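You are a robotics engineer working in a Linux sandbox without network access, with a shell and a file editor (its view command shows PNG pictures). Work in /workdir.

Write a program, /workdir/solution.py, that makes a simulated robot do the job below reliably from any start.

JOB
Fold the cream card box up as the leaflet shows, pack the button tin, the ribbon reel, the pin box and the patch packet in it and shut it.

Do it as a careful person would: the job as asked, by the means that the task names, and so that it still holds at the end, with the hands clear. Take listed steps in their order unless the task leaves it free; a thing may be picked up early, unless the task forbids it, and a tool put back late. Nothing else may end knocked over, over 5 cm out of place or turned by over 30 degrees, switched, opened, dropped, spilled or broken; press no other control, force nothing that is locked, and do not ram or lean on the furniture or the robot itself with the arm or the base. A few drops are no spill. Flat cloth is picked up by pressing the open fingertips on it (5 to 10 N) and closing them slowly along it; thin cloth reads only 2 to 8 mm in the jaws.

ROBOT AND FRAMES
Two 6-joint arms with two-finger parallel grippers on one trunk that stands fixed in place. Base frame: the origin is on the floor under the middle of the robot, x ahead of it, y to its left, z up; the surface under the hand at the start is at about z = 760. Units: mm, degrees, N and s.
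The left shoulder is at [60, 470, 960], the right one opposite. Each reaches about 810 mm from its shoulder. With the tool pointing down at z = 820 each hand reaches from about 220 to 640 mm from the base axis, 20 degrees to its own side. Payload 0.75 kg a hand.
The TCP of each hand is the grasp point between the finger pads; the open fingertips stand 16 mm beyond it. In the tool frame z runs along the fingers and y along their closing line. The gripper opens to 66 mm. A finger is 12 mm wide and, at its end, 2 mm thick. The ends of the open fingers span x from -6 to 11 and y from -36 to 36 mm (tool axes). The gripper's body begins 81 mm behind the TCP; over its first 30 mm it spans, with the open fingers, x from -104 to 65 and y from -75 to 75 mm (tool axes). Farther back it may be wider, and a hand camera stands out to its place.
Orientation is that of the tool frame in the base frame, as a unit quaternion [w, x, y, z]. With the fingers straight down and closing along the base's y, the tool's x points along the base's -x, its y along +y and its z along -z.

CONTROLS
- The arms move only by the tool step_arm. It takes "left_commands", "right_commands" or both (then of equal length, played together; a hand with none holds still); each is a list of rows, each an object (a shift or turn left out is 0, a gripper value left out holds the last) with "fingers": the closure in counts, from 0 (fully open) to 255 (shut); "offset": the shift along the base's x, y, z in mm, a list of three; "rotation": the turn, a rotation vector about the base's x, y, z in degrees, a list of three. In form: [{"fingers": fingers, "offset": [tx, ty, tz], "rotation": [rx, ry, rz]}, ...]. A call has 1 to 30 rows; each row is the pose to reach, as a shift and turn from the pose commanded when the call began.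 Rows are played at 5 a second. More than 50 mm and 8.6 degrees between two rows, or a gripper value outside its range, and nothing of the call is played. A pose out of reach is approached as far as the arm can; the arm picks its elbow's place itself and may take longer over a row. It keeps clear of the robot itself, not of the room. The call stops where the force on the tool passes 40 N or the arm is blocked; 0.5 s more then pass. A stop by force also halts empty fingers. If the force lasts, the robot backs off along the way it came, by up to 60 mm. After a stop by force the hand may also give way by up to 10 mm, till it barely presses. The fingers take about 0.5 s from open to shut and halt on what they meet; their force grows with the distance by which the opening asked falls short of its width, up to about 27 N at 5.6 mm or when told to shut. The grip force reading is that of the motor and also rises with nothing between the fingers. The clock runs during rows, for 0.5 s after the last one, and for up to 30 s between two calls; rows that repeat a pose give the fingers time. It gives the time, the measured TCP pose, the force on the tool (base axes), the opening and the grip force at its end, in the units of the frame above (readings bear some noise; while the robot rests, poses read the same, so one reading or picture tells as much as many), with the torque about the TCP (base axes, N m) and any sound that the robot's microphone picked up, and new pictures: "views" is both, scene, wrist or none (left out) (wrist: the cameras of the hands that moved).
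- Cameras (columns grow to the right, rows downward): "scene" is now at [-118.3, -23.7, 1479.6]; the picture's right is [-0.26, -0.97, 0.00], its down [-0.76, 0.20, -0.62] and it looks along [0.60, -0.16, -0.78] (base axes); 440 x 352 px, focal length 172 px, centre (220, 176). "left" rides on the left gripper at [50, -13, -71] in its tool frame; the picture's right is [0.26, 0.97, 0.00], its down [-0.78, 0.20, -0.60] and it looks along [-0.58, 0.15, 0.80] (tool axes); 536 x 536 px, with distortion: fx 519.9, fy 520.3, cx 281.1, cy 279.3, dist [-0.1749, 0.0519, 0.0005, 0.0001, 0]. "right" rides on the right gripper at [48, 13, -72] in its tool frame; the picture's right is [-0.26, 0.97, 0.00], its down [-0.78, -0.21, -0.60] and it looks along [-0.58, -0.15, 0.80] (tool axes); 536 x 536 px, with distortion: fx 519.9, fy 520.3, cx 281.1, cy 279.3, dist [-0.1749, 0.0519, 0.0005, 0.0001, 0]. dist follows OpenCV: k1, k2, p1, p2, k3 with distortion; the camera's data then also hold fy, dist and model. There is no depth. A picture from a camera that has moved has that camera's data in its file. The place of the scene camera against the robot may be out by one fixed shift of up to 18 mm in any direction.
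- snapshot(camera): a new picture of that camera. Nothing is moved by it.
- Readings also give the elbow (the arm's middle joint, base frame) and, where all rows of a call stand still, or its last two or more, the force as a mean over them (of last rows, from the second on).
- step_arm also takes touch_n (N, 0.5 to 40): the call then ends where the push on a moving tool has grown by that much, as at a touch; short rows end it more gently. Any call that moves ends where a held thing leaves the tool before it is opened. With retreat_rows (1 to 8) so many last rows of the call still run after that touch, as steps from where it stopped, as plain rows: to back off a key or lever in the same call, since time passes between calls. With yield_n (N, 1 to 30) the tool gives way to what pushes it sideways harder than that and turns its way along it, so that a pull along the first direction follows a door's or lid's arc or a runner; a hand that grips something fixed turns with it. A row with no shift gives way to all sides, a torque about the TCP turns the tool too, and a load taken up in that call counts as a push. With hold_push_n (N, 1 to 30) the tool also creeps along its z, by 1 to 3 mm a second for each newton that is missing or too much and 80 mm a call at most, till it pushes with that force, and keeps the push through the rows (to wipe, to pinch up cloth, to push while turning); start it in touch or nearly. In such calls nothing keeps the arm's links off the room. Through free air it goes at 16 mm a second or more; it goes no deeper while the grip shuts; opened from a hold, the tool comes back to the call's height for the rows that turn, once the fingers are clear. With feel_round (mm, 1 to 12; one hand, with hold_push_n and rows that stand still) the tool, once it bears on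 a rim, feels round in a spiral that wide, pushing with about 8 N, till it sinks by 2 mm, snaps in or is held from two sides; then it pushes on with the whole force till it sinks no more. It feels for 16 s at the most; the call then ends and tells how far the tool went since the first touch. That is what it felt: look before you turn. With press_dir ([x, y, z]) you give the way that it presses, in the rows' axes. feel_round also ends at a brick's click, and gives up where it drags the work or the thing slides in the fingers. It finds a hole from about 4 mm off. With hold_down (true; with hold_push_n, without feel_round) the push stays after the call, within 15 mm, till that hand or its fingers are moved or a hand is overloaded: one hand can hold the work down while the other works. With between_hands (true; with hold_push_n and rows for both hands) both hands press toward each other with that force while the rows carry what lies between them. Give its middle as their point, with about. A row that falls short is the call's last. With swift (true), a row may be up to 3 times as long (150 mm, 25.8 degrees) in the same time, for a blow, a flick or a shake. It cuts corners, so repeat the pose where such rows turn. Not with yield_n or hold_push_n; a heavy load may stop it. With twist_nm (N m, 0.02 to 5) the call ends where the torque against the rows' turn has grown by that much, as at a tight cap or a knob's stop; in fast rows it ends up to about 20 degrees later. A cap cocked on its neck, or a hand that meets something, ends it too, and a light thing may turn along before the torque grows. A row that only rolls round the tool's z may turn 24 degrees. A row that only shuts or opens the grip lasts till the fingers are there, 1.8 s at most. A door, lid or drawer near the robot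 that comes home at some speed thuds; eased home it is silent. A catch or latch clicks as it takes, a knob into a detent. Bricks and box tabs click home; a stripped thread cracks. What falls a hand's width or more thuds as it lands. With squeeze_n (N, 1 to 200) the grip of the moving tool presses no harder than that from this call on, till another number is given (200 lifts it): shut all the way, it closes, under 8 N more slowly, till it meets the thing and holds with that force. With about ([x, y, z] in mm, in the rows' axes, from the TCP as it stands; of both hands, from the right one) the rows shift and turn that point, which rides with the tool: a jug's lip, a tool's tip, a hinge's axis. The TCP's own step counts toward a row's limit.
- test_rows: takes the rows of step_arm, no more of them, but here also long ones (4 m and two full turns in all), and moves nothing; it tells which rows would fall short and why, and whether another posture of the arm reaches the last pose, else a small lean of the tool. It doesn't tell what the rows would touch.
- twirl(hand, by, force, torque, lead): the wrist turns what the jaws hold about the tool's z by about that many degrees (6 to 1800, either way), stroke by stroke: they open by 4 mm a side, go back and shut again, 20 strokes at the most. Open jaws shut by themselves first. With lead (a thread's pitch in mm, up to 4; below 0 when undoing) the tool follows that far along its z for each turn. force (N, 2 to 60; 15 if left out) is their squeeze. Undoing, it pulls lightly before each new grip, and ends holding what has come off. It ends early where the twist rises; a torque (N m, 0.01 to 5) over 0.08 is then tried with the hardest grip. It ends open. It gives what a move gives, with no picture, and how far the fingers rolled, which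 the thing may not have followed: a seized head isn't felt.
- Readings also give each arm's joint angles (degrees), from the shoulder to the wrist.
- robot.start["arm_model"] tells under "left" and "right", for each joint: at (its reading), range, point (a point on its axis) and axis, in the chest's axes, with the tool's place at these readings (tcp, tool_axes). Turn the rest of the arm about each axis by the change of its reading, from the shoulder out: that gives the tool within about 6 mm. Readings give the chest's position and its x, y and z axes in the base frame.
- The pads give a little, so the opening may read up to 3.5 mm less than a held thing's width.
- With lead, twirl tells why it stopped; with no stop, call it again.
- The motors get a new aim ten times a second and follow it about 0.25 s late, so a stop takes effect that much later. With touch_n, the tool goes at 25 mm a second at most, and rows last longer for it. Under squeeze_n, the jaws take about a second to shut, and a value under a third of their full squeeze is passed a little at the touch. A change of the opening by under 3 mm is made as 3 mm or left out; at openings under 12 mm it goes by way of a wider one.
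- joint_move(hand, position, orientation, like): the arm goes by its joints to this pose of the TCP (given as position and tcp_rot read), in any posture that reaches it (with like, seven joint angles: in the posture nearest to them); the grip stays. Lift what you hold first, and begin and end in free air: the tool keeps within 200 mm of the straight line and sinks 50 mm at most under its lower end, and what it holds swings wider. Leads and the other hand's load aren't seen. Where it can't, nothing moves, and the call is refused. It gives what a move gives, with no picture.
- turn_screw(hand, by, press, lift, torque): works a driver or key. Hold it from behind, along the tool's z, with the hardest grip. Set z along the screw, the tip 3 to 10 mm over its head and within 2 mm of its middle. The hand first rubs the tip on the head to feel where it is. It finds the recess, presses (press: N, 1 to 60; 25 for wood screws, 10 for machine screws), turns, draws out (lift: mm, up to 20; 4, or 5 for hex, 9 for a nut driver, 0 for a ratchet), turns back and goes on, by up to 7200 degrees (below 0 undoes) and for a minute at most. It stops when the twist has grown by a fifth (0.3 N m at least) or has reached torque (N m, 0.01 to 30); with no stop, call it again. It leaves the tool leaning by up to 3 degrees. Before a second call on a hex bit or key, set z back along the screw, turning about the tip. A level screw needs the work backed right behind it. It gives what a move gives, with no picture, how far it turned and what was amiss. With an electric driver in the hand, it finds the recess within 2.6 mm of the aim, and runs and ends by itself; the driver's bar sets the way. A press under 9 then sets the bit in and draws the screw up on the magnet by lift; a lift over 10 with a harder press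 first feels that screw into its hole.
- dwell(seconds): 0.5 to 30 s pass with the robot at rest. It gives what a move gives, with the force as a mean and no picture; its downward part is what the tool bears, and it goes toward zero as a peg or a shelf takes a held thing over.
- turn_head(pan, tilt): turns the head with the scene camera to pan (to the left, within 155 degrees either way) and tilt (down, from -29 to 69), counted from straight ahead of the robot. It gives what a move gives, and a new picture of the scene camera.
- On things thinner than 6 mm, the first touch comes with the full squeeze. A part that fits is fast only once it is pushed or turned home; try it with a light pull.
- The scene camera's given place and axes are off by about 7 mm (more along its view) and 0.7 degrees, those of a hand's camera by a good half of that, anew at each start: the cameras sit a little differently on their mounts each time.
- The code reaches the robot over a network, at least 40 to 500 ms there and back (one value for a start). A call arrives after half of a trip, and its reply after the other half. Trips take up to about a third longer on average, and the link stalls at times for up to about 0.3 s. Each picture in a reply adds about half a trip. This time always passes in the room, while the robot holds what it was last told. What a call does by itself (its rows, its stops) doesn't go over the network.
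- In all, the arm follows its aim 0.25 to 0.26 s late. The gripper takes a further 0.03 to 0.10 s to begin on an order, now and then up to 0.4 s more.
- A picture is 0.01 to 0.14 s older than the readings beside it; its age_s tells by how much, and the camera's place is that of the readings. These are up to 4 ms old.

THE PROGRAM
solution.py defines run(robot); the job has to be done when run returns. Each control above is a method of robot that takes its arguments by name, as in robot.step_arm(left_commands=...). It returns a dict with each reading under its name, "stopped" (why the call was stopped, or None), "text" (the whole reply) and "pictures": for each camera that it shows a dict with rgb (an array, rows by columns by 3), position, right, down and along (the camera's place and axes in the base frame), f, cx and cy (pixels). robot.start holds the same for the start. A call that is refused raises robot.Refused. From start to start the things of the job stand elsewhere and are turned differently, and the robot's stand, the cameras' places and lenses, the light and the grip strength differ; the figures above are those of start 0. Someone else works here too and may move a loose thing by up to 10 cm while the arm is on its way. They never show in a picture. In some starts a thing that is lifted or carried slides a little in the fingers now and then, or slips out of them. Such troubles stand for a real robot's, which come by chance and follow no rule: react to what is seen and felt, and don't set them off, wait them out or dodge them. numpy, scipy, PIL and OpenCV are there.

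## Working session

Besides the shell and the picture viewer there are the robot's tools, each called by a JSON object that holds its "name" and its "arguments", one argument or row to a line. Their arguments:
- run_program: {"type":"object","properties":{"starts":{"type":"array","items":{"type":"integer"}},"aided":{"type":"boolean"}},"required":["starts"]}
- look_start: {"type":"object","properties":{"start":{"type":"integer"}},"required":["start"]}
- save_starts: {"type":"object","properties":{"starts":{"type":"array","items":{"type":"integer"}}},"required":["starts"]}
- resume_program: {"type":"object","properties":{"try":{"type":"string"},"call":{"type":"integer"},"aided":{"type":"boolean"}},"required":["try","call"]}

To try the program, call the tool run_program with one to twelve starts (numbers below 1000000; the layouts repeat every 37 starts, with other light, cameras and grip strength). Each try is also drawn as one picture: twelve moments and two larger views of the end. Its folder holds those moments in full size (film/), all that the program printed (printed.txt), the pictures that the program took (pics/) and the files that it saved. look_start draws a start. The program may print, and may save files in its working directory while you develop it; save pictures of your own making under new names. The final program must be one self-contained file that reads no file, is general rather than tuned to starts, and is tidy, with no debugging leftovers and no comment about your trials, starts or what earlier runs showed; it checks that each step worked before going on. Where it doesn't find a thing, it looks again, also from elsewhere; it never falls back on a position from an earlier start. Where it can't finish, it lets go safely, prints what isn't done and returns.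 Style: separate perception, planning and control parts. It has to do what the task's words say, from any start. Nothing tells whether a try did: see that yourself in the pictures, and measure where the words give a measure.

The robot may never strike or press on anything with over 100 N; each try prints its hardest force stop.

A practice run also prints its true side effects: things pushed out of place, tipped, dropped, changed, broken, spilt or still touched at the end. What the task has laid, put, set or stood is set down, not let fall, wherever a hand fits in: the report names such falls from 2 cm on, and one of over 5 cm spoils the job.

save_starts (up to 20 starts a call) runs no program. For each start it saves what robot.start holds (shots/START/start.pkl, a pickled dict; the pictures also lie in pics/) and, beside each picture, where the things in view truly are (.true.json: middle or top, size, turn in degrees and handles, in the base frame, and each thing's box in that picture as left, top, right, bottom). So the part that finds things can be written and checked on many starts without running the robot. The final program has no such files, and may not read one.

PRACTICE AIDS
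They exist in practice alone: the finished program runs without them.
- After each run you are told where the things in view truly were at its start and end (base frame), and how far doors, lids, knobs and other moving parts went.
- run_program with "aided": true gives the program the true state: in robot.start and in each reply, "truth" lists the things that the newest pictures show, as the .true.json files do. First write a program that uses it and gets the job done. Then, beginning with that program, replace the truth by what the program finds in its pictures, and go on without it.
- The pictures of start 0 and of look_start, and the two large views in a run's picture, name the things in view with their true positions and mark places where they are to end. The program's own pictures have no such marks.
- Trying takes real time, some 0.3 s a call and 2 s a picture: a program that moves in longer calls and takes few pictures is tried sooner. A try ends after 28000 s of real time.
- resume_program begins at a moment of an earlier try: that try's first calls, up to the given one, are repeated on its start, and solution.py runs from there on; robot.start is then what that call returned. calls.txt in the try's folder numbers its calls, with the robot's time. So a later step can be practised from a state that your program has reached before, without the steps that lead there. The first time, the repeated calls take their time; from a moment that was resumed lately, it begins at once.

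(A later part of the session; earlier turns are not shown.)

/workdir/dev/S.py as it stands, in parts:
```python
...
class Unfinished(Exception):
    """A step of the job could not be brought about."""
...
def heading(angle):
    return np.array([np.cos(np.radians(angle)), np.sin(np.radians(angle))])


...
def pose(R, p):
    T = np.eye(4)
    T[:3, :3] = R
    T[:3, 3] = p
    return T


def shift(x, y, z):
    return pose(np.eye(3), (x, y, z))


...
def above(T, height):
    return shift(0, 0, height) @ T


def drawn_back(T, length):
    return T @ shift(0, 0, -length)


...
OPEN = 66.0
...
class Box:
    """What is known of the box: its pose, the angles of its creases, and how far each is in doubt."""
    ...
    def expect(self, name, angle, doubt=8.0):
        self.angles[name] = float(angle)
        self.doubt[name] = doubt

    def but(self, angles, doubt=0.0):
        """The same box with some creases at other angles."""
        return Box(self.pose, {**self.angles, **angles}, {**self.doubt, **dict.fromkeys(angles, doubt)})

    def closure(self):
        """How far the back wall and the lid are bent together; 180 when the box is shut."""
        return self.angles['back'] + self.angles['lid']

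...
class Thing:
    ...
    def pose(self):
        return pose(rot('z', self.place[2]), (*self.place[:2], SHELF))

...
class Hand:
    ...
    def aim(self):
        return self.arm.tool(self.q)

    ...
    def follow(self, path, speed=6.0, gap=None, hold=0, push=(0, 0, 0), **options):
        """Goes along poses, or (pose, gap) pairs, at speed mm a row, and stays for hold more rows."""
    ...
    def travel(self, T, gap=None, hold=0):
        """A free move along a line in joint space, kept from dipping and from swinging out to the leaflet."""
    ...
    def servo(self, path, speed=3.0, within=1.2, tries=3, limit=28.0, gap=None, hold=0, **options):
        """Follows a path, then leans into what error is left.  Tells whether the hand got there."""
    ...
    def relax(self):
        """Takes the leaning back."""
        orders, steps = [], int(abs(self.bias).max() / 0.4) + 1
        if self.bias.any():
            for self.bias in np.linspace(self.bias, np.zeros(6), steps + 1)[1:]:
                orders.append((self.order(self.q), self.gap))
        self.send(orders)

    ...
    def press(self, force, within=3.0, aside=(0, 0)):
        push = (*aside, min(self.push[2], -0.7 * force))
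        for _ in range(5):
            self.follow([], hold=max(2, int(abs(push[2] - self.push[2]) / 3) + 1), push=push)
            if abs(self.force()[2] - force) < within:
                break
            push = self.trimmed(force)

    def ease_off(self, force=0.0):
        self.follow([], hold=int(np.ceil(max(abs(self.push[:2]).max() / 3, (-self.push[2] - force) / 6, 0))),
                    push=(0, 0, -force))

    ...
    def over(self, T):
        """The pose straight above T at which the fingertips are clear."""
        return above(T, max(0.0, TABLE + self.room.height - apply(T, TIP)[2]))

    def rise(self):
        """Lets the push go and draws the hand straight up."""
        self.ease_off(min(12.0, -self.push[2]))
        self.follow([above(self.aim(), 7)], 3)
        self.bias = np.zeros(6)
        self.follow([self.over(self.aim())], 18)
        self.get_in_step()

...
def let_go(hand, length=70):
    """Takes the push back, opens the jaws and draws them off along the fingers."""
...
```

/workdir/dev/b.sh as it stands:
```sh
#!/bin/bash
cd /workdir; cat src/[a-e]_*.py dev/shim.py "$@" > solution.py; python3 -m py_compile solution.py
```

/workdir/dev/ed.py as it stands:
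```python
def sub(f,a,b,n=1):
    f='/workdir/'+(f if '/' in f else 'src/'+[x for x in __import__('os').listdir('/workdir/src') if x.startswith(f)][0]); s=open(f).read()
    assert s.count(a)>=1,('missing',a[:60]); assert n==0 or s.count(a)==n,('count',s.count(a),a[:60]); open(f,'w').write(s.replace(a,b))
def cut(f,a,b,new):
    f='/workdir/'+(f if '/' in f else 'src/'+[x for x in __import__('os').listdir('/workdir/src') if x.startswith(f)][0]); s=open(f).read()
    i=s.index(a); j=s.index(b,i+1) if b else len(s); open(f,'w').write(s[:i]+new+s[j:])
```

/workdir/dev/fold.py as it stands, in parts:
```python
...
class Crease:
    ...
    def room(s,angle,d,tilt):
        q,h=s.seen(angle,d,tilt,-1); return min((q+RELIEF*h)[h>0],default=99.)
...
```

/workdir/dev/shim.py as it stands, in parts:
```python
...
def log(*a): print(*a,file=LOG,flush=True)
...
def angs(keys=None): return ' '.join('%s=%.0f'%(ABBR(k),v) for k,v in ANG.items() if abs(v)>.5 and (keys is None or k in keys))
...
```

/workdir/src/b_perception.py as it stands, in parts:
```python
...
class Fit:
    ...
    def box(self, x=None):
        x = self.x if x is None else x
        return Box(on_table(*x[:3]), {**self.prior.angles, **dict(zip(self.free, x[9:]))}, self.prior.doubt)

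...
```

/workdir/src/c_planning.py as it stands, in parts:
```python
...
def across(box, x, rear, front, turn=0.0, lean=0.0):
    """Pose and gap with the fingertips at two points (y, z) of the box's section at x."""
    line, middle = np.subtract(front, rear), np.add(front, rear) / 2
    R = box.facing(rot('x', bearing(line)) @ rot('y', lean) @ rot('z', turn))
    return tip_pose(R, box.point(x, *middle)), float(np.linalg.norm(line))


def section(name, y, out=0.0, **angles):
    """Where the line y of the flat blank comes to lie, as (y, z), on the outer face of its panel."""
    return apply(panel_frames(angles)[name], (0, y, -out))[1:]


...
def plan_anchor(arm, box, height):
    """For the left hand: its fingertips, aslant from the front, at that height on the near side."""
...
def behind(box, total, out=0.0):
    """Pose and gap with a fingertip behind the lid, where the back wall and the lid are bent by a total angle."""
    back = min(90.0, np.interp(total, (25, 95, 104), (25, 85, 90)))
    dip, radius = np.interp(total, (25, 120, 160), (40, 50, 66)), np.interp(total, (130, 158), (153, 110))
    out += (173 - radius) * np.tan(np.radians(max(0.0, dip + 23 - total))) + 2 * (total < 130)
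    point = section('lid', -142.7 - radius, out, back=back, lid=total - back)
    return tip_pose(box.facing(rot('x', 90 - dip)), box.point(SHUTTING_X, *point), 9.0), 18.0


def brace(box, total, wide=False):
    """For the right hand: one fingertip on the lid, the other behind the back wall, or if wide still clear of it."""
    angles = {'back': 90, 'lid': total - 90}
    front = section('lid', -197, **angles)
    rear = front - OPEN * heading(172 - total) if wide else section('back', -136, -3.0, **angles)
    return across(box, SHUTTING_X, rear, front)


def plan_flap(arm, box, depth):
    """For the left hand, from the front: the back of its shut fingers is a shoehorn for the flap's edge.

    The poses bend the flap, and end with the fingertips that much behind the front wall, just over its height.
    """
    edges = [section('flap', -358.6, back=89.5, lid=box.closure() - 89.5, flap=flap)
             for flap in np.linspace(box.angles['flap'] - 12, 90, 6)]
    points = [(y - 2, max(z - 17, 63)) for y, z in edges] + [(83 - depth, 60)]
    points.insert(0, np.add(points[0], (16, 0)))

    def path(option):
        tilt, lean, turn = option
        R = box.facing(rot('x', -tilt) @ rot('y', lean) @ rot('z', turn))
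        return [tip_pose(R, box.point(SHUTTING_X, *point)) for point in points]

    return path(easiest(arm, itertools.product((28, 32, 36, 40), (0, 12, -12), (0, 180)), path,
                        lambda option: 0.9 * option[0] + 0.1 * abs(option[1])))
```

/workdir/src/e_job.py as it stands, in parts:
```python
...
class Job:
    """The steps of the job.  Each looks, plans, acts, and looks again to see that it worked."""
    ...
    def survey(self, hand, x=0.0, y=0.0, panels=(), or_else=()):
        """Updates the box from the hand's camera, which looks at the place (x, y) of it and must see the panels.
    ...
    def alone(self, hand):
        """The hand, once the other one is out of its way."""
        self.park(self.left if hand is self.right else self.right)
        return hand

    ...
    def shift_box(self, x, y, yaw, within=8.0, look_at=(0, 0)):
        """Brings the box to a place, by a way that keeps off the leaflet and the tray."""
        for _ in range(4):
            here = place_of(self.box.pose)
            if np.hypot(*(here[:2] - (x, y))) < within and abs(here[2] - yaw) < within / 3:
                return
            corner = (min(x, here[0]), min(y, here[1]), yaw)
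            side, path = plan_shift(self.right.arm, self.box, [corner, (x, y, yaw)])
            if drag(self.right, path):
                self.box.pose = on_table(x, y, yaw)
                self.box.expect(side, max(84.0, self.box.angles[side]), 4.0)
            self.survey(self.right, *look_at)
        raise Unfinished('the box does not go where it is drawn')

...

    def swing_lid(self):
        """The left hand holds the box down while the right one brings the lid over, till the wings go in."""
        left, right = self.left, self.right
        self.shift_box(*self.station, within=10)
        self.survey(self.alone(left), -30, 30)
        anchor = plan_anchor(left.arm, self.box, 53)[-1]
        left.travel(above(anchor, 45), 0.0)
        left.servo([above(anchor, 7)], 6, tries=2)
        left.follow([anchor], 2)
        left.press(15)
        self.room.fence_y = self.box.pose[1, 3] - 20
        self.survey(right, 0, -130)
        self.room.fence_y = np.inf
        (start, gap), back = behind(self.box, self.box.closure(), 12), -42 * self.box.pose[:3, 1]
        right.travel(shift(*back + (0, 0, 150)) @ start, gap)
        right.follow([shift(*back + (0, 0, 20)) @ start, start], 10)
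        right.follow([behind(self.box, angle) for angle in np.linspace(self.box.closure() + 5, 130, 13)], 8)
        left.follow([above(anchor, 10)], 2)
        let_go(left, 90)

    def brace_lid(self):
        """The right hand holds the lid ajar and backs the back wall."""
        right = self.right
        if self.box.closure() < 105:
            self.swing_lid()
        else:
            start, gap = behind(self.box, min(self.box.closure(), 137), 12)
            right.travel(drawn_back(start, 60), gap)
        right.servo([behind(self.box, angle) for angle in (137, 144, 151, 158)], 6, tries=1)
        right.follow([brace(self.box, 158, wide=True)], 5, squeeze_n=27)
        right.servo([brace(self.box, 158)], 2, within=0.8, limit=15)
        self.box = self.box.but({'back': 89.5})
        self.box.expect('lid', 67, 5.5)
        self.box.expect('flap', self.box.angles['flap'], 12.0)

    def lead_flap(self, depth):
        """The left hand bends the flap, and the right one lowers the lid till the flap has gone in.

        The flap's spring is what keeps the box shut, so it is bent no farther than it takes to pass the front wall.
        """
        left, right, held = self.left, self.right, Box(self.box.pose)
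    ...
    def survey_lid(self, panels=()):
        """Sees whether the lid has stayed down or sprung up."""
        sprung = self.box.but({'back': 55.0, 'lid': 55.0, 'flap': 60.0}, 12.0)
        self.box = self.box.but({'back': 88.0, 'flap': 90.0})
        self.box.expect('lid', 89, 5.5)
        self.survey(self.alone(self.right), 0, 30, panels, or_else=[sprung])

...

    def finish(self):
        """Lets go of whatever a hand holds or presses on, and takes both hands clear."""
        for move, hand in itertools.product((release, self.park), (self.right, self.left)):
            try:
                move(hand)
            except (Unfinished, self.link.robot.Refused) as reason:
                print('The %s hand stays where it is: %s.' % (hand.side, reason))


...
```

```bash
cd /workdir/dev; cat > p1.py <<'E'
from ed import *
sub('c',"[(83 - depth, 60)]","[(83 - depth, 61)]")
sub('c',"""    back = min(90.0, np.interp(total, (25, 95, 104), (25, 85, 90)))
""","""    upright = 104 if box.angles['lid'] < 20 else 176  # a crease that was bent before gives more readily
    back = np.interp(total, (box.closure(), upright - 9, upright), (box.angles['back'], 85, 90))
""")
sub('c',"""    front = section('lid', -197, **angles)
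    rear = front - OPEN * heading(172 - total) if wide else""","""    front = section('lid', -190 if wide else -197, **angles)
    rear = front - OPEN * heading(178 - total) if wide else""")
sub('e',"""        (start, gap), back = behind(self.box, self.box.closure(), 12), -42 * self.box.pose[:3, 1]
        right.travel(shift(*back + (0, 0, 150)) @ start, gap)
""","""        (start, gap), back = behind(self.box, self.box.closure(), 12), -42 * self.box.pose[:3, 1]
        right.travel(shift(*back + (0, 0, max(40, 185 - 1.4 * self.box.closure()))) @ start, gap)
""")
cut('e',"        if self.box.closure() < 105:\n            self.swing_lid()","        right.servo([behind(","        self.swing_lid()\n")
sub('e',"""        for _ in range(4):
            if self.box.closure() < 155:
                self.brace_lid()
                self.lead_flap()""","""        for depth in (6, 9, 4, 11):
            if self.box.closure() < 155:
                self.brace_lid()
                self.lead_flap(depth)""")
sub('e',"""        self.box = self.box.but({'back': 88.0, 'flap': 90.0})
""","""        self.box = self.box.but({'back': 88.0, 'flap': 90.0})
""")
E
python3 p1.py; cat > x1.py <<'E'
def setup(job):
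    f=Job.lead_flap; n=[0]
    def sw(self,d):
        n[0]+=1; f(self,-9 if n[0]==1 else 6)
    Job.lead_flap=sw
E
cd ..; dev/b.sh dev/x1.py; cat src/b_perception.py | sed -n 1,330p
```

```text
# ======================================================================================
# Perception
# ======================================================================================

class View:
    """A picture with its camera's model and pose, and a mask of what the fingers leave free."""

    def __init__(self, picture, T=None):
        self.rgb = np.ascontiguousarray(picture['rgb'])
        self.height, self.width = self.rgb.shape[:2]
        self.focal = np.array([picture['f'], picture.get('fy', picture['f'])])
        self.centre = np.array([picture['cx'], picture['cy']])
        self.dist = np.array(picture.get('dist', np.zeros(5)), float)
        axes = np.array([picture['right'], picture['down'], picture['along']], float).T
        self.pose = pose(ortho(axes), picture['position']) if T is None else T
        self.shade = np.log(self.rgb.astype(np.float32) @ np.float32([0.15, 0.35, 0.5]) + 10)
        self.free = np.zeros((self.height, self.width), np.uint8)
        self.free[3:-3, 3:-3] = 1
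        self.gradients = {}
        self.joints = None

    def mask_fingers(self, mount, gap, margin):
        for sign in (1, -1):
            points = apply(inv(mount), finger_points(sign, gap))
            outline = np.clip(self.pixels(points[points[:, 2] > 3]), -3000, 3000).astype(np.int32)
            hidden = cv2.fillConvexPoly(np.zeros_like(self.free), cv2.convexHull(outline), 1)
            self.free[cv2.dilate(hidden, np.ones((2 * margin + 1,) * 2, np.uint8)) > 0] = 0

    def pixels(self, X):
        """Projects points that are given in the camera's frame."""
        depth = np.maximum(X[..., 2], 1.0)
        x, y = X[..., 0] / depth, X[..., 1] / depth
        k1, k2, p1, p2, _ = self.dist
        r2 = np.minimum(x * x + y * y, 1.2)
        k = 1 + k1 * r2 + k2 * r2 * r2
        bent = [x * k + 2 * p1 * x * y + p2 * (r2 + 2 * x * x), y * k + p1 * (r2 + 2 * y * y) + 2 * p2 * x * y]
        return np.stack(bent, -1) * self.focal + self.centre

    def project(self, points):
        return self.pixels(apply(inv(self.pose), points))

    def on_level(self, uv, height):
        """Roughly, the point at that height that shows at a pixel."""
        ray = self.pose[:3, :3] @ (*(uv - self.centre) / self.focal, 1)
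        return self.pose[:3, 3] + ray * (height - self.pose[2, 3]) / min(ray[2], -0.05)

    def shows(self, uv):
        u = np.clip(np.rint(uv[..., 0]), 0, self.width - 1).astype(int)
        v = np.clip(np.rint(uv[..., 1]), 0, self.height - 1).astype(int)
        return self.free[v, u] > 0

    def darkening(self, uv, normals, blur):
        """How much darker the picture gets across the normals."""
        if blur not in self.gradients:
            soft = cv2.GaussianBlur(self.shade, (0, 0), blur)
            slopes = [cv2.Sobel(soft, cv2.CV_32F, 1, 0), cv2.Sobel(soft, cv2.CV_32F, 0, 1)]
            self.gradients[blur] = np.dstack(slopes) * (-blur * 2.5 / 8)
        uv = uv.astype(np.float32)
        return (cv2.remap(self.gradients[blur], uv[..., 0], uv[..., 1], cv2.INTER_LINEAR) * normals).sum(-1)


class Edges:
    """The edges of the box that a camera should see: points on the panels, and their places in the picture."""

    def __init__(self, view, box, camera=None, among=NAMES):
        camera = view.pose if camera is None else camera
        frames = panel_frames(box.angles)
        stack = np.array([frames[name] for name in NAMES])
        eye = apply(inv(box.pose), camera[:3, 3])
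        eyes = np.array([apply(inv(frame), eye) for frame in stack])

        if box.angles['top'] + box.angles['inner'] > 170:  # the inner wall covers them
            among = [name for name in among if 'front ear' not in name]
        rows = SAMPLES[np.isin(SAMPLES[:, 0], [NAMES.index(name) for name in among])]
        panel, joined, beside = rows[:, [0, 5, 6]].astype(int).T
        upper = eyes[panel, 2] > CARD / 2
        bend = np.degrees(np.arccos(np.clip((stack[panel, :3, 2] * stack[joined, :3, 2]).sum(1), -1, 1)))
        crease = joined >= 0
        inset = np.where(crease & upper, CARD / 2 * np.tan(np.radians(np.minimum(bend, 120) / 2)), 0)
        points = np.c_[rows[:, 1:3] - inset[:, None] * rows[:, 3:5], upper * CARD]
        outward = np.c_[rows[:, 3:5], np.zeros(len(rows))]
        sight = eyes[panel] - points
        sight /= np.linalg.norm(sight, axis=1, keepdims=True)
        cut_shows = ~crease & ((sight * outward).sum(1) > 0.15)
        level = stack[panel, 2, 2] > 0.97
        keep = np.where(crease, (bend > 35) & (abs(sight[:, 2]) > 0.2), cut_shows | (abs(sight[:, 2]) > 0.1))

        # Where the cut face of a raised panel shows, it is a dark band with a second border.
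        band = cut_shows & ~level & ((sight * outward).sum(1) > 0.5)
        pick = np.r_[np.flatnonzero(keep), np.flatnonzero(band)]
        second = np.arange(len(pick)) >= keep.sum()
        self.panel, self.points = panel[pick], points[pick]
        self.points[second, 2] = CARD - self.points[second, 2]
        across = np.c_[np.zeros((len(pick), 2)), np.where(upper[pick] ^ second, -1.0, 1.0)]
        away = np.where(cut_shows[pick, None], across, outward[pick])
        self.darker = ~crease[pick] & ~second & (level | cut_shows)[pick]
        self.crowded = (beside[pick] >= 0) & ~crease[pick] & level[pick] & (stack[beside[pick], 2, 2] > 0.97)
        self.weight = np.where(crease[pick], 0.5, 1.0)

        to_camera = inv(camera) @ box.pose
        placed = self.placed(box.angles)
        self.uv = view.pixels(apply(to_camera, placed))
        step = [view.pixels(apply(to_camera, placed + np.einsum('nij,nj->ni', stack[self.panel, :3, :3], d))) - self.uv
                for d in (np.cross((0, 0, 1), outward[pick]), away)]
        self.normals = step[0][:, ::-1] * (1, -1) / (np.linalg.norm(step[0], axis=1, keepdims=True) + 1e-9)
        self.normals *= np.sign((self.normals * step[1]).sum(1) + 1e-12)[:, None]
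        unhidden = apply(to_camera, placed)[:, 2] > 30
        for index, name in enumerate(NAMES):
            ray = apply(inv(stack[index]), placed) - eyes[index]
            for face in (0.3, CARD - 0.3):
                t = (face - eyes[index, 2]) / np.where(abs(ray[:, 2]) < 1e-6, 1e-6, ray[:, 2])
                before = (t > 0) & ((1 - t) * np.linalg.norm(ray, axis=1) > 3.5) & (self.panel != index)
                if before.any():
                    hit = eyes[index] + t[:, None] * ray
                    unhidden &= ~(before & inside(PANELS[name][3], hit[:, 0], hit[:, 1]))
        self.select(unhidden)

    def select(self, mask):
        for key, value in vars(self).items():
            setattr(self, key, value[mask])
        return self

    def swing_with(self, name):
        """Which points lie far enough beyond a crease to tell its angle."""
        _, middle, outward, _ = PANELS[name]
        hanging = np.isin(self.panel, [NAMES.index(far) for far in beyond(name)])
        return hanging & ((self.points[:, :2] - middle) @ outward > 18)

    def placed(self, angles):
        """The points in the box's frame."""
        frames = panel_frames(angles)
        stack = np.array([frames[name] for name in NAMES])[self.panel]
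        return np.einsum('nij,nj->ni', stack[:, :3, :3], self.points) + stack[:, :3, 3]

    def strength(self, view, uv, blur):
        """Contrast of each edge at the places uv (trials, edges, 2)."""
        step = view.darkening(uv, self.normals, blur)
        return np.where(self.darker, step, 0.8 * abs(step))

    def match(self, view, reach):
        """Keeps the edges that are found within reach pixels, and notes where."""
        steps = np.arange(-reach, reach + 0.01, 0.5)
        s = self.strength(view, self.uv + steps[:, None, None] * self.normals, 1.0).T
        merit = np.sqrt(np.clip(s, 0, None)) * np.exp(-0.5 * (steps / (0.8 * reach)) ** 2)
        merit[:, 1:-1] *= (s[:, 1:-1] >= s[:, :-2]) & (s[:, 1:-1] > s[:, 2:])
        merit[:, [0, -1]] = 0
        k, n = np.clip(merit.argmax(1), 1, len(steps) - 2), np.arange(len(s))
        a, b, c = s[n, k - 1], s[n, k], s[n, k + 1]
        self.offset = steps[k] + 0.25 * (a - c) / np.minimum(a - 2 * b + c, -1e-6)
        self.found = self.uv + self.offset[:, None] * self.normals
        self.weight = self.weight * np.clip(b / 0.1, 0, 1)
        return self.select((merit[n, k] > 0) & (b > 0.04))

    def misfit(self, view, to_camera, angles):
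        uv = view.pixels(apply(to_camera, self.placed(angles)))
        return ((uv - self.found) * self.normals).sum(1) * self.weight


def beyond(name):
    """A panel and all that hang on it."""
    return [name] + [far for other in HINGES if PANELS[other][0] == name for far in beyond(other)]


def search_place(view, box, reach, turn, step, blur):
    """The shift and turn on the table, about the box's supposed pose, that fits the picture best."""
    loose = [far for name, doubt in box.doubt.items() if doubt > 5 for far in beyond(name)]
    grid = np.arange(-reach, reach + 0.1, step)
    shifts = np.stack(np.meshgrid(grid, grid, [0.0]), -1).reshape(-1, 1, 3)
    to_camera = inv(view.pose)
    best = (-np.inf, box.pose)
    for angle in np.arange(-turn, turn + 0.01, step / 3):
        trial = Box(box.pose @ turn_about('z', (0, -40, 0), angle), box.angles)
        edges = Edges(view, trial, among=[name for name in NAMES if name not in loose])
        edges.select(~edges.crowded)
        if len(edges.uv) < 10:
            continue
        edges.select(slice(None, None, 1 + len(edges.uv) // 200))
        uv = view.pixels(apply(to_camera @ trial.pose, edges.placed(box.angles)) + shifts @ to_camera[:3, :3].T)
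        contrast = np.clip(edges.strength(view, uv, blur), -0.1, 0.25) - 0.02
        score = (contrast * edges.weight * view.shows(uv)).mean(1)
        if score.max() > best[0]:
            best = (score.max(), shift(*shifts[score.argmax(), 0]) @ trial.pose)
    return best[1]


def search_angle(view, box, camera, name):
    """The angle of one crease that fits the picture best; the expected one is favoured a little."""
    loose = [far for other in beyond(name)[1:] if box.doubt.get(other, 0) > 5 for far in beyond(other)]
    among = [far for far in beyond(name) if far not in loose]
    trials = np.arange(-42.0 if 'ear' in name else -3.0, 110.0, 1.5)
    trials = trials[abs(trials - np.clip(box.angles[name], 0, 100)) < 3.2 * box.doubt[name]] if 'ear' not in name else trials
    scores = -np.minimum(0.1 * ((trials - box.angles[name]) / box.doubt[name]) ** 2, 1.0)
    for k, angle in enumerate(trials):
        edges = Edges(view, Box(box.pose, {**box.angles, name: angle}), camera, among)
        edges.select(view.shows(edges.uv) & ~edges.crowded & edges.swing_with(name))
        if len(edges.uv):
            scores[k] += (np.clip(edges.strength(view, edges.uv[None], 1.3), -0.03, 0.15) - 0.06)[0] @ edges.weight
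    return float(trials[np.argmax(scores)])


class Fit:
    """Fits the box's pose and doubtful angles to one picture.  play: how far the camera may be off (degrees, mm)."""

    def __init__(self, view, box, play=(0.3, 1.0), reach=10.0):
        self.view, self.prior, self.play = view, box, np.repeat(play, 3)
        self.free = [name for name in HINGES if box.doubt.get(name, 0) > 0]
        self.x = np.r_[place_of(box.pose), np.zeros(6), [box.angles[name] for name in self.free]]
        self.expected = self.x.copy()
        self.spread = np.r_[30, 30, 8, self.play, [box.doubt[name] for name in self.free]]
        self.error = self.spread
        loose = [name for name in self.free if box.doubt[name] > 5]
        firm = [name for name in NAMES if not any(name in beyond(other) for other in loose)]
        for share in (1.0, 0.6, 0.4):
            self.refine(max(2.5, share * reach), firm)
        for name in loose:
            self.x[9 + self.free.index(name)] = search_angle(view, self.box(), self.camera(), name)
        for pixels in (4.0, 2.5, 2.0):
            self.refine(pixels, NAMES)
        self.due, self.edges = self.visible(NAMES), self.visible(NAMES)
        if len(self.edges.uv):
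            self.edges.match(view, 2.0).select(abs(self.edges.offset) < 1.2)

    def box(self, x=None):
        x = self.x if x is None else x
        return Box(on_table(*x[:3]), {**self.prior.angles, **dict(zip(self.free, x[9:]))}, self.prior.doubt)

    def camera(self, x=None):
        return self.view.pose @ twist((self.x if x is None else x)[3:9], np.array([0, 0, -100.0]))

    def visible(self, among):
        edges = Edges(self.view, self.box(), self.camera(), among)
        return edges.select(self.view.shows(edges.uv))

    def refine(self, reach, among):
        edges = self.visible(among)
        if reach > 5:
            edges.select(~edges.crowded)
        if len(edges.uv) < 8 or len(edges.match(self.view, reach).uv) < 8:
            return

        def residuals(x):
            box = self.box(x)
            misfit = edges.misfit(self.view, inv(self.camera(x)) @ box.pose, box.angles) / (reach / 3)
            return np.r_[np.sign(misfit) * np.sqrt(np.log1p(misfit ** 2)), (x - self.expected) / self.spread]

        solution = least_squares(residuals, self.x, x_scale=self.spread, max_nfev=12)
        self.x = solution.x
        self.error = np.sqrt(np.diag(np.linalg.inv(solution.jac.T @ solution.jac)))

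    def agreement(self, name=None):
        """The share of the edges, or of those that tell one angle, that the picture bears out, and their number."""
        met, due = [edges.weight @ (~edges.crowded & (edges.swing_with(name) if name else True))
                    for edges in (self.edges, self.due)]
        return met / max(due, 1.0), due

    def merit(self):
        share, due = self.agreement()
        return (share - 0.35) * due

    def sound(self):
        """Whether the picture settles the box's pose."""
        share, due = self.agreement()
        least = 0.46 if due > 150 and self.prior.angles['front'] > 78 else 0.56  # a folded box has many faint edges
        return share > least and due > 50 and self.error[:2].max() < 3.0 and self.error[2] < 0.8

    def shows(self, name):
        share, due = self.agreement(name)
        return share > 0.55 and due > 6

    def result(self):
        box = self.box()
        for name, error in zip(self.free, self.error[9:]):
            box.doubt[name] = float(np.clip(3 * error, 2.0, max(2.0, self.prior.doubt[name])))
        return box


def find_box(view, box):
    """The box near where it was, or farther off if that fits the picture clearly better."""
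    def fit_within(reach, turn, step):
        guess = Box(search_place(view, box, reach, turn, step, step), box.angles, box.doubt)
        return Fit(view, guess, reach=2.5 * step)

    fit = fit_within(9, 2, 3.0)
    for search in ((36, 9, 4.0), (114, 48, 6.0)):
        if fit.agreement()[0] < 0.78 or not fit.sound():
            wide = fit_within(*search)
            fit = wide if wide.merit() > 1.1 * fit.merit() + 3 else fit

    # The edges of a wall run side by side, and one may have been taken for another.
    if fit.agreement()[0] < 0.6:
        found = fit.box().pose
        for x, y in ((0, 10), (0, -10), (8, 0), (-8, 0)):
            beside = Fit(view, Box(found @ shift(x, y, 0), box.angles, box.doubt), reach=5.0)
            fit = beside if beside.merit() > fit.merit() + 2 else fit

    # Creases that the picture does not bear out may have been knocked, so they are sought anew.
    amiss = [name for name in fit.free if fit.agreement(name)[0] < 0.5 and fit.agreement(name)[1] > 6]
    if amiss:
        doubt = {name: 7.0 for near in amiss for name in beyond(near) if name in fit.free and name != 'top'}
        found = fit.box()
        anew = Fit(view, Box(found.pose, {**found.angles, **{name: box.angles[name] for name in doubt}},
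                             {**box.doubt, **doubt}), reach=6.0)
        fit = anew if anew.merit() > fit.merit() + 2 else fit
    return fit


def find_blank(view):
    """The flat blank in a picture of the whole table."""
    best = None
    for y in (-130, -280, -430):
        guess = Box(search_place(view, Box(on_table(430, y, 0)), 130, 30, 7.5, 1.0))
        fit = Fit(view, guess, reach=2.5)
        if best is None or fit.merit() > best.merit():
            best = fit
    return best


OFFSET_SPREAD = np.array([1.5, 0.5, 0.5, 3, 1.5, 3, 0.4, 0.4, 0.4, 3, 3, 6, 0.3, 0.3, 0.3])


def adjust_arm(arm, fits, box, box_known):
    """Sets the arm's offsets, and the box's pose unless it is known, so that the fitted pictures agree."""
    start = place_of(box.pose)
    points = [fit.edges.placed(box.angles) for fit in fits]
    # Where the other arm has told the box's pose, this arm's foot takes up that arm's error.
    spread = np.r_[OFFSET_SPREAD, (12, 12, 1, 0.01, 0.01, 0.01) if box_known else (1, 1, 1, 30, 30, 5)]

    def misfits(x):
```

{"name": "resume_program", "arguments": {
  "try": "091_start17",
  "call": 1103,
  "aided": true
}}

```text
start 17: the program ran to its end; ended at 2351 s after 110 calls; force stops 0; side effects: none; picture: runs/094_start17/film.png
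truly, at the start (base frame, mm): cream card box middle [392.0, -303.0, 761.0], turned 174.0 degrees; button tin middle [342.0, 37.0, 774.0], turned 95.0 degrees; cream card box inside top [392.0, -305.0, 763.0], turned 174.0 degrees; ribbon reel middle [420.0, 130.0, 774.0], turned 95.0 degrees; pin box middle [334.0, 123.0, 773.0], turned 95.0 degrees; patch packet middle [427.0, 44.0, 774.0], turned 95.0 degrees; wooden tray middle [381.0, 83.0, 766.0], turned 95.0 degrees; cream card box inner wall middle [410.0, -130.0, 761.0], turned to 0.0 degrees (shut 90.0, open 0.0); cream card box wall top middle [407.0, -158.0, 761.0], turned to 0.0 degrees (shut 90.0, open 0.0); cream card box right front ear middle [283.0, -174.0, 761.0], turned to -0.0 degrees (shut 90.0, open 0.0); cream card box front wall middle [404.0, -187.0, 761.0], turned to -0.0 degrees (shut 90.0, open 0.0); cream card box right side middle [271.0, -291.0, 761.0], turned to 0.0 degrees (shut 90.0, open 0.0); handwritten list middle [644.0, 127.0, 760.0], its own corners [[517.0, 141.0, 760.0], [588.0, 12.0, 760.0], [772.0, 112.0, 760.0], [701.0, 242.0, 760.0]], 100% lying open; blue shorts middle [319.0, 391.0, 791.0], its own corners (two of the hem, then the upper outer ends) [[270.0, 407.0, 761.0], [312.0, 291.0, 761.0], [353.0, 340.0, 761.0], [350.0, 385.0, 761.0]], the middle of its top edge [412.0, 421.0, 765.0], 26% lying open; cream card box left front ear middle [525.0, -198.0, 761.0], turned to -0.0 degrees (shut 90.0, open 0.0); cream card box right back ear middle [260.0, -408.0, 761.0], turned to 0.0 degrees (shut 90.0, open 0.0)
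truly, at the end (base frame, mm): cream card box middle [402.0, -137.0, 761.0], turned 172.0 degrees; button tin middle [361.0, -179.0, 773.0], turned 150.0 degrees; cream card box inside top [401.0, -139.0, 763.0], turned 172.0 degrees; ribbon reel middle [435.0, -124.0, 773.0], turned -143.0 degrees; pin box middle [368.0, -106.0, 772.0], turned -8.0 degrees; patch packet middle [432.0, -183.0, 773.0], turned -97.0 degrees; blue shorts middle [319.0, 391.0, 791.0], its own corners (two of the hem, then the upper outer ends) [[270.0, 407.0, 761.0], [312.0, 291.0, 761.0], [353.0, 340.0, 761.0], [350.0, 385.0, 761.0]], the middle of its top edge [412.0, 421.0, 765.0], 26% lying open; red t-shirt middle [536.0, 400.0, 792.0], its own corners (two of the hem, then the upper outer ends) [[457.0, 396.0, 761.0], [529.0, 404.0, 761.0], [585.0, 302.0, 761.0], [481.0, 477.0, 761.0]], the middle of its top edge [620.0, 378.0, 765.0], 20% lying open; cream card box lid middle [388.0, -236.0, 886.0], turned to 52.8 degrees (shut 90.0, open 0.0); cream card box lid flap middle [394.0, -194.0, 978.0], turned to 49.7 degrees (shut 90.0, open 0.0); cream card box right lid wing middle [302.0, -204.0, 884.0], turned to 98.3 degrees (shut 90.0, open 0.0); cream card box left lid wing middle [478.0, -228.0, 884.0], turned to 100.3 degrees (shut 90.0, open 0.0); wooden tray middle [381.0, 83.0, 766.0], turned 95.0 degrees; cream card box back wall middle [387.0, -243.0, 782.0], turned to 52.5 degrees (shut 90.0, open 0.0); cream card box right back ear middle [323.0, -214.0, 786.0], turned to 93.3 degrees (shut 90.0, open 0.0); cream card box left back ear middle [456.0, -232.0, 786.0], turned to 93.1 degrees (shut 90.0, open 0.0)
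truly, parts that move: cream card box inner wall turns from 90 (shut) to 0 (open) degrees: 0 at the start, 0 to 91.4 on the way, 91.4 at the end; cream card box wall top turns from 90 (shut) to 0 (open) degrees: 0 at the start, 0 to 88 on the way, 87.8 at the end; cream card box right front ear turns from 90 (shut) to 0 (open) degrees: -0 at the start, -0 to 89.6 on the way, 89.6 at the end; cream card box front wall turns from 90 (shut) to 0 (open) degrees: -0 at the start, -0 to 89.5 on the way, 89.5 at the end; cream card box right side turns from 90 (shut) to 0 (open) degrees: 0 at the start, 0 to 91.5 on the way, 91.5 at the end; cream card box left front ear turns from 90 (shut) to 0 (open) degrees: -0 at the start, -0 to -0 on the way, -0 at the end; cream card box right back ear turns from 90 (shut) to 0 (open) degrees: 0 at the start, 0 to 101.4 on the way, 93.3 at the end; cream card box right lid wing turns from 90 (shut) to 0 (open) degrees: 98.3 at the start, 98 to 102.8 on the way, 98.3 at the end
FAIL the box is not seen as it should be
```

```bash
cd /workdir; d=$(ls -d runs/* | tail -1); echo $d; cat $d/log.txt | cut -c1-200; grep -E "back=|lid=|flap=" $d/trace.txt | sed -E 's/ [a-z_\/]+ / /' | sed -E 's/ e\[[^]]*\]//g' | cut -c1-170 | tail -50
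```

```text
runs/094_start17
RESUME /workdir/runs/091_start17/ck_pack.pkl
 t2088 l v96 [387 -215 -5] [-1 7 0] 0.77/542 
 t2108 r v97 [389 -213 -5] [1 9 0] 0.74/382 
 t2160 l v98 [387 -210 -5] [-1 8 0] 0.76/308 
 t2225 r v99 [393 -203 -5] [1 10 1] 0.74/302 
  closure 104 back=52 lid=53 flap=50
 t2250 r v100 [389 -212 -4] [-0 12 1] 0.70/254 
 t2259 l v101 [389 -217 -4] [-0 7 1] 0.73/552 
 t2279 r v102 [390 -216 -4] [1 8 1] 0.71/138 
 t2330 l v104(x2) [390 -216 -4] [-12 -79 4] 0.71/138 lid=53(+14 0.8)
FAIL Unfinished('the box is not seen as it should be') [('shut', 2124), ('sw', 2299), ('lead_flap', 2082), ('survey', 2208), ('survey', 1764)]
END 2351.2 be-=93 w-=98 s-=92 back=52 be+=93 lid=53 top=88 w+=100 s+=92 inner=91 fe-=90 front=90 fe+=90 flap=50
1 t2084 r[-4 -345 261][-41 -290 261] F[3 0 1] g66/0 B[2 -11 -1] be-=93 w-=98 s-=91 back=27 be+=93 top=88 w+=100 s+=91 inner=91 fe-=90 front=89 fe+=90 flap=45
14 t2126 l[-99 34 55][-99 34 55] F[-1 2 14] g0/24 r[-30 -144 188][-30 -131 201] F[0 -1 -1] g19/0 B[-1 -9 -0] back=74 lid=8
15 t2131 l[-99 34 55][-99 34 55] F[-0 -0 14] g0/24 r[-30 -11 158][-30 4 169] F[-2 -2 1] g19/0 B[-1 -9 -0] back=91 lid=40
20 t2141 r[-30 -7 89][-30 10 97] F[-2 -2 2] g19/0 B[-1 -8 -1] lid=67
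21 t2142 r[-30 -7 86][-30 10 94] F[-2 -2 2] g19/0 B[-1 -8 -1] lid=69
22 t2146 r[-28 -108 52][-28 -48 74] F[2 1 2] g64/1 B[-1 -12 -0] be-=89 back=86 be+=89 lid=74
23 t2149 r[-28 -92 44][-28 -42 74] F[1 -0 2] g58/0 B[-1 -6 -0] back=90 lid=68
24 t2150 r[-32 -92 43][-31 -42 72] F[3 1 1] g58/0 B[-1 -6 -0] lid=70
27 t2159 l[-162 229 172][-101 253 171] F[2 -4 -1] g66/0 B[-1 -5 -0] lid=68
33 t2176 l[-28 84 68][-28 84 68] F[-5 7 1] g0/16 B[4 -8 -1] back=87 lid=71 flap=91
35 t2178 l[-28 83 64][-28 83 64] F[-1 5 1] g0/17 B[4 -8 -1] lid=72 flap=92
36 t2179 l[-29 84 62][-29 84 62] F[-3 7 1] g0/16 r[-27 -94 47][-28 -46 75] F[-1 -4 -1] g55/2 B[4 -6 -1] flap=94
37 t2181 l[-31 89 59][-31 89 59] F[5 -4 -1] g0/17 B[4 -6 -0] back=88 flap=87
38 t2182 l[-31 91 62][-31 91 62] F[4 -4 -1] g0/16 B[4 -6 -0] flap=84
39 t2183 l[-31 94 60][-31 94 60] F[1 0 -1] g0/16 B[4 -6 -0] flap=80
40 t2184 l[-29 92 66][-29 92 66] F[-1 3 -1] g0/16 B[5 -6 -1] flap=84
41 t2185 l[-29 91 66][-29 91 66] F[-1 2 -1] g0/17 r[-25 -93 48][-26 -44 73] F[1 -2 -2] g55/0 B[6 -4 -0] lid=71
43 t2187 l[-28 90 69][-28 90 69] F[-1 4 -0] g0/16 r[-23 -91 50][-24 -41 75] F[1 -1 -0] g55/1 B[7 -2 -0] lid=69 flap=88
45 t2189 l[-28 90 70][-28 90 70] F[-1 4 -2] g0/17 r[-24 -93 49][-24 -43 74] F[-1 -3 11] g55/2 B[7 -2 -0] back=86 lid=72 flap=84
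47 t2191 l[-27 93 65][-27 93 65] F[0 4 -4] g0/16 r[-24 -93 50][-23 -43 73] F[-3 -6 21] g55/2 B[7 -2 -0] lid=74 flap=81
49 t2194 l[-28 95 62][-28 95 62] F[-1 6 -5] g0/16 r[-24 -94 52][-24 -42 69] F[-5 -6 22] g55/2 B[7 -2 -0] lid=77
50 t2195 l[-28 94 62][-28 94 62] F[-3 5 1] g0/17 B[6 -3 -0] lid=80 flap=80
51 t2196 l[-25 92 70][-25 92 70] F[-1 4 -2] g0/17 B[6 -3 -0] back=86 lid=81 flap=74
52 t2199 l[-29 115 73][-29 115 73] F[4 -6 -0] g0/17 B[6 -3 -0] back=88 lid=85 flap=51
55 t2204 r[-27 -93 43][-28 -41 59] F[1 0 0] g55/0 B[6 -3 -0] lid=86 flap=50
56 t2206 r[-25 -114 50][-26 -51 71] F[2 2 -1] g66/0 B[6 -3 -0] back=85 lid=73
57 t2209 r[-27 -225 140][-27 -162 160] F[-1 -0 -2] g66/0 B[5 -2 -1] back=52 lid=53
87 t2293 l[-92 40 55][-92 40 55] F[4 -2 11] g0/19 r[-20 -38 162][-20 -23 173] F[-2 -10 13] g18/0 B[6 3 5] be-=93 w-=102 s-=92 back=64 lid=60 w+=102
88 t2295 l[-98 38 68][-98 38 68] F[2 -2 -2] g0/19 B[2 12 5] be-=99 back=65
90 t2298 l[-98 36 69][-98 36 69] F[1 -2 -1] g0/20 B[2 12 5] lid=59
94 t2309 r[-31 -109 49][-32 -47 72] F[2 1 -0] g66/0 B[7 80 -4] be-=93 w-=98 back=52 be+=93 lid=53 w+=100
```

```bash
cd /workdir/dev; cat > p1.py <<'E'
from ed import *
sub('c',"""    upright = 104 if box.angles['lid'] < 20 else 176  # a crease that was bent before gives more readily
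    back = np.interp(total, (box.closure(), upright - 9, upright), (box.angles['back'], 85, 90))
""","""    back = np.interp(total, (25, 95, 104), (25, 85, 90))
""")
sub('c',"""    front = section('lid', -190 if wide else -197, **angles)
    rear = front - OPEN * heading(178 - total) if wide else""","""    front = section('lid', -194 if wide else -197, **angles)
    rear = front - OPEN * heading(173 - total) if wide else""")
cut('e',"    def swing_lid(self):","    def finish(self):",'''    def swing_lid(self):
        """The left hand holds the box down while the right one brings the lid over, till the wings go in."""
        left, right = self.left, self.right
        self.shift_box(*self.station, within=10)
        self.survey(self.alone(left), -30, 30)
        anchor = plan_anchor(left.arm, self.box, 53)[-1]
        left.travel(above(anchor, 45), 0.0)
        left.servo([above(anchor, 7)], 6, tries=2)
        left.follow([anchor], 2)
        left.press(15)
        self.room.fence_y = self.box.pose[1, 3] - 20
        self.survey(right, 0, -130)
        self.room.fence_y = np.inf
        (start, gap), back = behind(self.box, self.box.closure(), 12), -42 * self.box.pose[:3, 1]
        right.travel(shift(*back + (0, 0, 150)) @ start, gap)
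        right.follow([shift(*back + (0, 0, 20)) @ start, start], 10)
        right.follow([behind(self.box, angle) for angle in np.linspace(self.box.closure() + 5, 130, 13)], 8)
        left.follow([above(anchor, 10)], 2)
        let_go(left, 90)
        right.servo([behind(self.box, angle) for angle in (137, 144, 151, 158)], 6, tries=1)
        right.follow([brace(self.box, 158, wide=True)], 5, squeeze_n=27)

    def lead_flap(self, held, depth):
        """The left hand bends the flap, and the right one lowers the lid.  Tells whether the flap has gone in.

        The flap's spring is what keeps the box shut, so it is bent no farther than it takes to pass the front wall.
        """
        left, right, inward = self.left, self.right, -held.pose[:3, 1]
        right.servo([brace(held, 158)], 2, within=0.8, limit=15)
        self.box = self.box.but({'back': 89.5})
        self.box.expect('lid', 68, 5.5)
        self.box.expect('flap', self.box.angles['flap'], 6.0)
        self.survey(left, -20, 50)
        path = plan_flap(left.arm, self.box, depth)
        left.travel(drawn_back(path[0], 60), 0.0)
        left.servo(path[:1], 8, within=1.5, tries=2)
        left.servo(path[1:-1], 3, within=1.5, limit=14, tries=2, push=4 * inward)
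        right.servo([], limit=15)
        left.servo(path[-1:], 2, within=1.0, limit=16, push=4 * inward)
        for closure in (162, 166, 171):
            right.servo([brace(held, closure)], 2, within=1.0, limit=17, tries=4)
            left.servo([], within=1.0, limit=14, tries=1 if closure < 170 else 0, push=4 * inward)
        left.ease_off()
        left.relax()
        left.follow([shift(*-25 * inward + (0, 0, 12)) @ left.aim()], 4)
        let_go(left)
        right.relax()

        outside = self.box.but({'back': 88.0}).but({'lid': 83.0, 'flap': 55.0}, 5.5)
        self.box = outside.but({'flap': 91.0})
        self.survey(left, -20, 50, or_else=[outside])
        return self.box.angles['flap'] > 75

    def leave_lid(self, held):
        """The right hand draws off to the rear, out of the way of a lid that might spring up."""
        inward = -held.pose[:3, 1]
        clear, gap = brace(held, 160, wide=True)
        self.right.follow([(clear, gap)], 3)
        self.room.height = 225.0
        self.right.follow([shift(*30 * inward + (0, 0, 35)) @ clear, shift(*110 * inward + (0, 0, 90)) @ clear], 10)
        self.right.rise()

    def survey_lid(self, panels=()):
        """Sees whether the lid has stayed down or sprung up."""
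        sprung = self.box.but({'back': 55.0, 'lid': 55.0, 'flap': 60.0}, 12.0)
        self.box = self.box.but({'back': 88.0, 'flap': 90.0})
        self.box.expect('lid', 89, 5.5)
        self.survey(self.alone(self.right), 0, 30, panels, or_else=[sprung])

    def press_lid(self):
        T, gap = across(self.box, 0, (40, 54), (88, 54))
        self.room.height = 110.0
        self.right.travel(self.right.over(T), gap)
        self.right.servo([above(T, 8)], 8, tries=1)
        self.right.servo([T], 2, limit=10, tries=2)
        self.right.relax()
        self.right.rise()

    def shut(self):
        self.swing_lid()
        held = Box(self.box.pose)  # as the right hand has seen it
        for depth in (6, 9, 6, 12):
            if self.lead_flap(held, depth):
                break
        self.leave_lid(held)
        self.survey_lid()
        for _ in range(3):
            if self.box.closure() > 155:
                self.press_lid()
                self.survey_lid(['lid'])
                if self.box.closure() > 174:
                    return
        raise Unfinished('the lid does not stay down')

''')
E
python3 p1.py; cat > x1.py <<'E'
def setup(job):
    f=Job.lead_flap; n=[0]
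    def sw(self,h,d):
        n[0]+=1; r=f(self,h,-9 if n[0]==1 else 6); log('  lead',r,self.box.angles['flap'],angs(['lid','flap'])); return r
    Job.lead_flap=sw
E
cd ..; dev/b.sh dev/x1.py; cat dev/ev.py
```

```text
import sys; sys.path.insert(0,'/workdir/dev')
from lib import *
from multiprocessing import Pool
ABBR=lambda k:k.replace('front ear','fe').replace('back ear','be').replace('side','s').replace('wing','w')
def one(a):
    run,n,show=a
    v,b,d=load(run,n)
    if not show and not any(b.doubt.values()): return None
    T,A=d['true']; t=time.time(); A=dict(A)
    fit=find_box(v,b); r=fit.box()
    A['inner']=A.get('inner',0)+A.get('top',0)-r.angles['top']; A['top']=r.angles['top']
    bad=[k for k in HINGES if abs(r.angles[k]-A.get(k,0))>6 and fit.agreement(k)[1]>6]
    s=' '.join(map(str,(run,n,place_of(r.pose)-place_of(T),'%.2f/%.0f'%fit.agreement(),' '.join('%s=%.0f(%+.0f p%.0f %.2f/%.0f)'%(ABBR(k),A.get(k,0),r.angles[k]-A.get(k,0),b.angles[k],*fit.agreement(k)) for k in bad),'%.1fs'%(time.time()-t))))
    return s,bool(bad) or not fit.sound(),draw(v,r,fit.camera()) if show else None
if __name__=='__main__':
    ns=[int(x) for x in sys.argv[2:]]; jobs=[]
    for run in sys.argv[1].split(','):
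        jobs+=[(run,int(f[-7:-4]),bool(ns)) for f in sorted(glob.glob('/workdir/runs/%s/v*.pkl'%run)) if not ns or int(f[-7:-4]) in ns]
    res=[r for r in Pool(2).map(one,jobs) if r]
    for s,bad,_ in res:
        if bad or ns: print(s)
    print(sum(b for _,b,_ in res),'of',len(res))
    if ns: montage([r[2] for r in res],min(3,len(res)))
```

{"name": "resume_program", "arguments": {
  "try": "091_start17",
  "call": 1103,
  "aided": true
}}

```text
start 17: the program ran to its end; ended at 2340 s after 125 calls; force stops 0; side effects: none; picture: runs/095_start17/film.png
truly, at the start (base frame, mm): cream card box middle [392.0, -303.0, 761.0], turned 174.0 degrees; button tin middle [342.0, 37.0, 774.0], turned 95.0 degrees; cream card box inside top [392.0, -305.0, 763.0], turned 174.0 degrees; ribbon reel middle [420.0, 130.0, 774.0], turned 95.0 degrees; pin box middle [334.0, 123.0, 773.0], turned 95.0 degrees; patch packet middle [427.0, 44.0, 774.0], turned 95.0 degrees; wooden tray middle [381.0, 83.0, 766.0], turned 95.0 degrees; cream card box inner wall middle [410.0, -130.0, 761.0], turned to 0.0 degrees (shut 90.0, open 0.0); cream card box wall top middle [407.0, -158.0, 761.0], turned to 0.0 degrees (shut 90.0, open 0.0); cream card box right front ear middle [283.0, -174.0, 761.0], turned to -0.0 degrees (shut 90.0, open 0.0); cream card box front wall middle [404.0, -187.0, 761.0], turned to -0.0 degrees (shut 90.0, open 0.0); cream card box right side middle [271.0, -291.0, 761.0], turned to 0.0 degrees (shut 90.0, open 0.0); handwritten list middle [644.0, 127.0, 760.0], its own corners [[517.0, 141.0, 760.0], [588.0, 12.0, 760.0], [772.0, 112.0, 760.0], [701.0, 242.0, 760.0]], 100% lying open; blue shorts middle [319.0,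 391.0, 791.0], its own corners (two of the hem, then the upper outer ends) [[270.0, 407.0, 761.0], [312.0, 291.0, 761.0], [353.0, 340.0, 761.0], [350.0, 385.0, 761.0]], the middle of its top edge [412.0, 421.0, 765.0], 26% lying open; cream card box left front ear middle [525.0, -198.0, 761.0], turned to -0.0 degrees (shut 90.0, open 0.0); cream card box right back ear middle [260.0, -408.0, 761.0], turned to 0.0 degrees (shut 90.0, open 0.0)
truly, at the end (base frame, mm): cream card box middle [393.0, -209.0, 761.0], turned 174.0 degrees; blue shorts middle [319.0, 391.0, 791.0], its own corners (two of the hem, then the upper outer ends) [[270.0, 407.0, 761.0], [312.0, 291.0, 761.0], [353.0, 340.0, 761.0], [350.0, 385.0, 761.0]], the middle of its top edge [412.0, 421.0, 765.0], 26% lying open; red t-shirt middle [536.0, 400.0, 792.0], its own corners (two of the hem, then the upper outer ends) [[457.0, 396.0, 761.0], [529.0, 404.0, 761.0], [585.0, 302.0, 761.0], [481.0, 477.0, 761.0]], the middle of its top edge [620.0, 378.0, 765.0], 20% lying open; cream card box back wall middle [383.0, -301.0, 787.0], turned to 87.6 degrees (shut 90.0, open 0.0); wooden tray middle [381.0, 83.0, 766.0], turned 95.0 degrees; cream card box lid middle [392.0, -216.0, 813.0], turned to 92.4 degrees (shut 90.0, open 0.0); cream card box right lid wing middle [303.0, -203.0, 793.0], turned to 97.5 degrees (shut 90.0, open 0.0); cream card box right side middle [297.0, -198.0, 787.0], turned to 90.6 degrees (shut 90.0, open 0.0); cream card box left lid wing middle [481.0, -222.0, 793.0], turned to 99.5 degrees (shut 90.0, open 0.0); cream card box left side middle [488.0, -219.0, 787.0], turned to 90.7 degrees (shut 90.0, open 0.0); leaflet middle [685.0, -330.0, 893.0], turned -96.0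 degrees
truly, parts that move: cream card box inner wall turns from 90 (shut) to 0 (open) degrees: 0 at the start, 0 to 91.5 on the way, 91.5 at the end; cream card box wall top turns from 90 (shut) to 0 (open) degrees: 0 at the start, 0 to 88 on the way, 87.7 at the end; cream card box right front ear turns from 90 (shut) to 0 (open) degrees: -0 at the start, -0 to 89.6 on the way, 89.6 at the end; cream card box front wall turns from 90 (shut) to 0 (open) degrees: -0 at the start, -0 to 89.5 on the way, 89.4 at the end; cream card box right side turns from 90 (shut) to 0 (open) degrees: 0 at the start, 0 to 90.7 on the way, 90.6 at the end; cream card box left front ear turns from 90 (shut) to 0 (open) degrees: -0 at the start, -0 to -0 on the way, -0 at the end; cream card box right back ear turns from 90 (shut) to 0 (open) degrees: 0 at the start, 0 to 93.3 on the way, 89.5 at the end; cream card box right lid wing turns from 90 (shut) to 0 (open) degrees: 98.3 at the start, 97.5 to 98.3 on the way, 97.5 at the end
```

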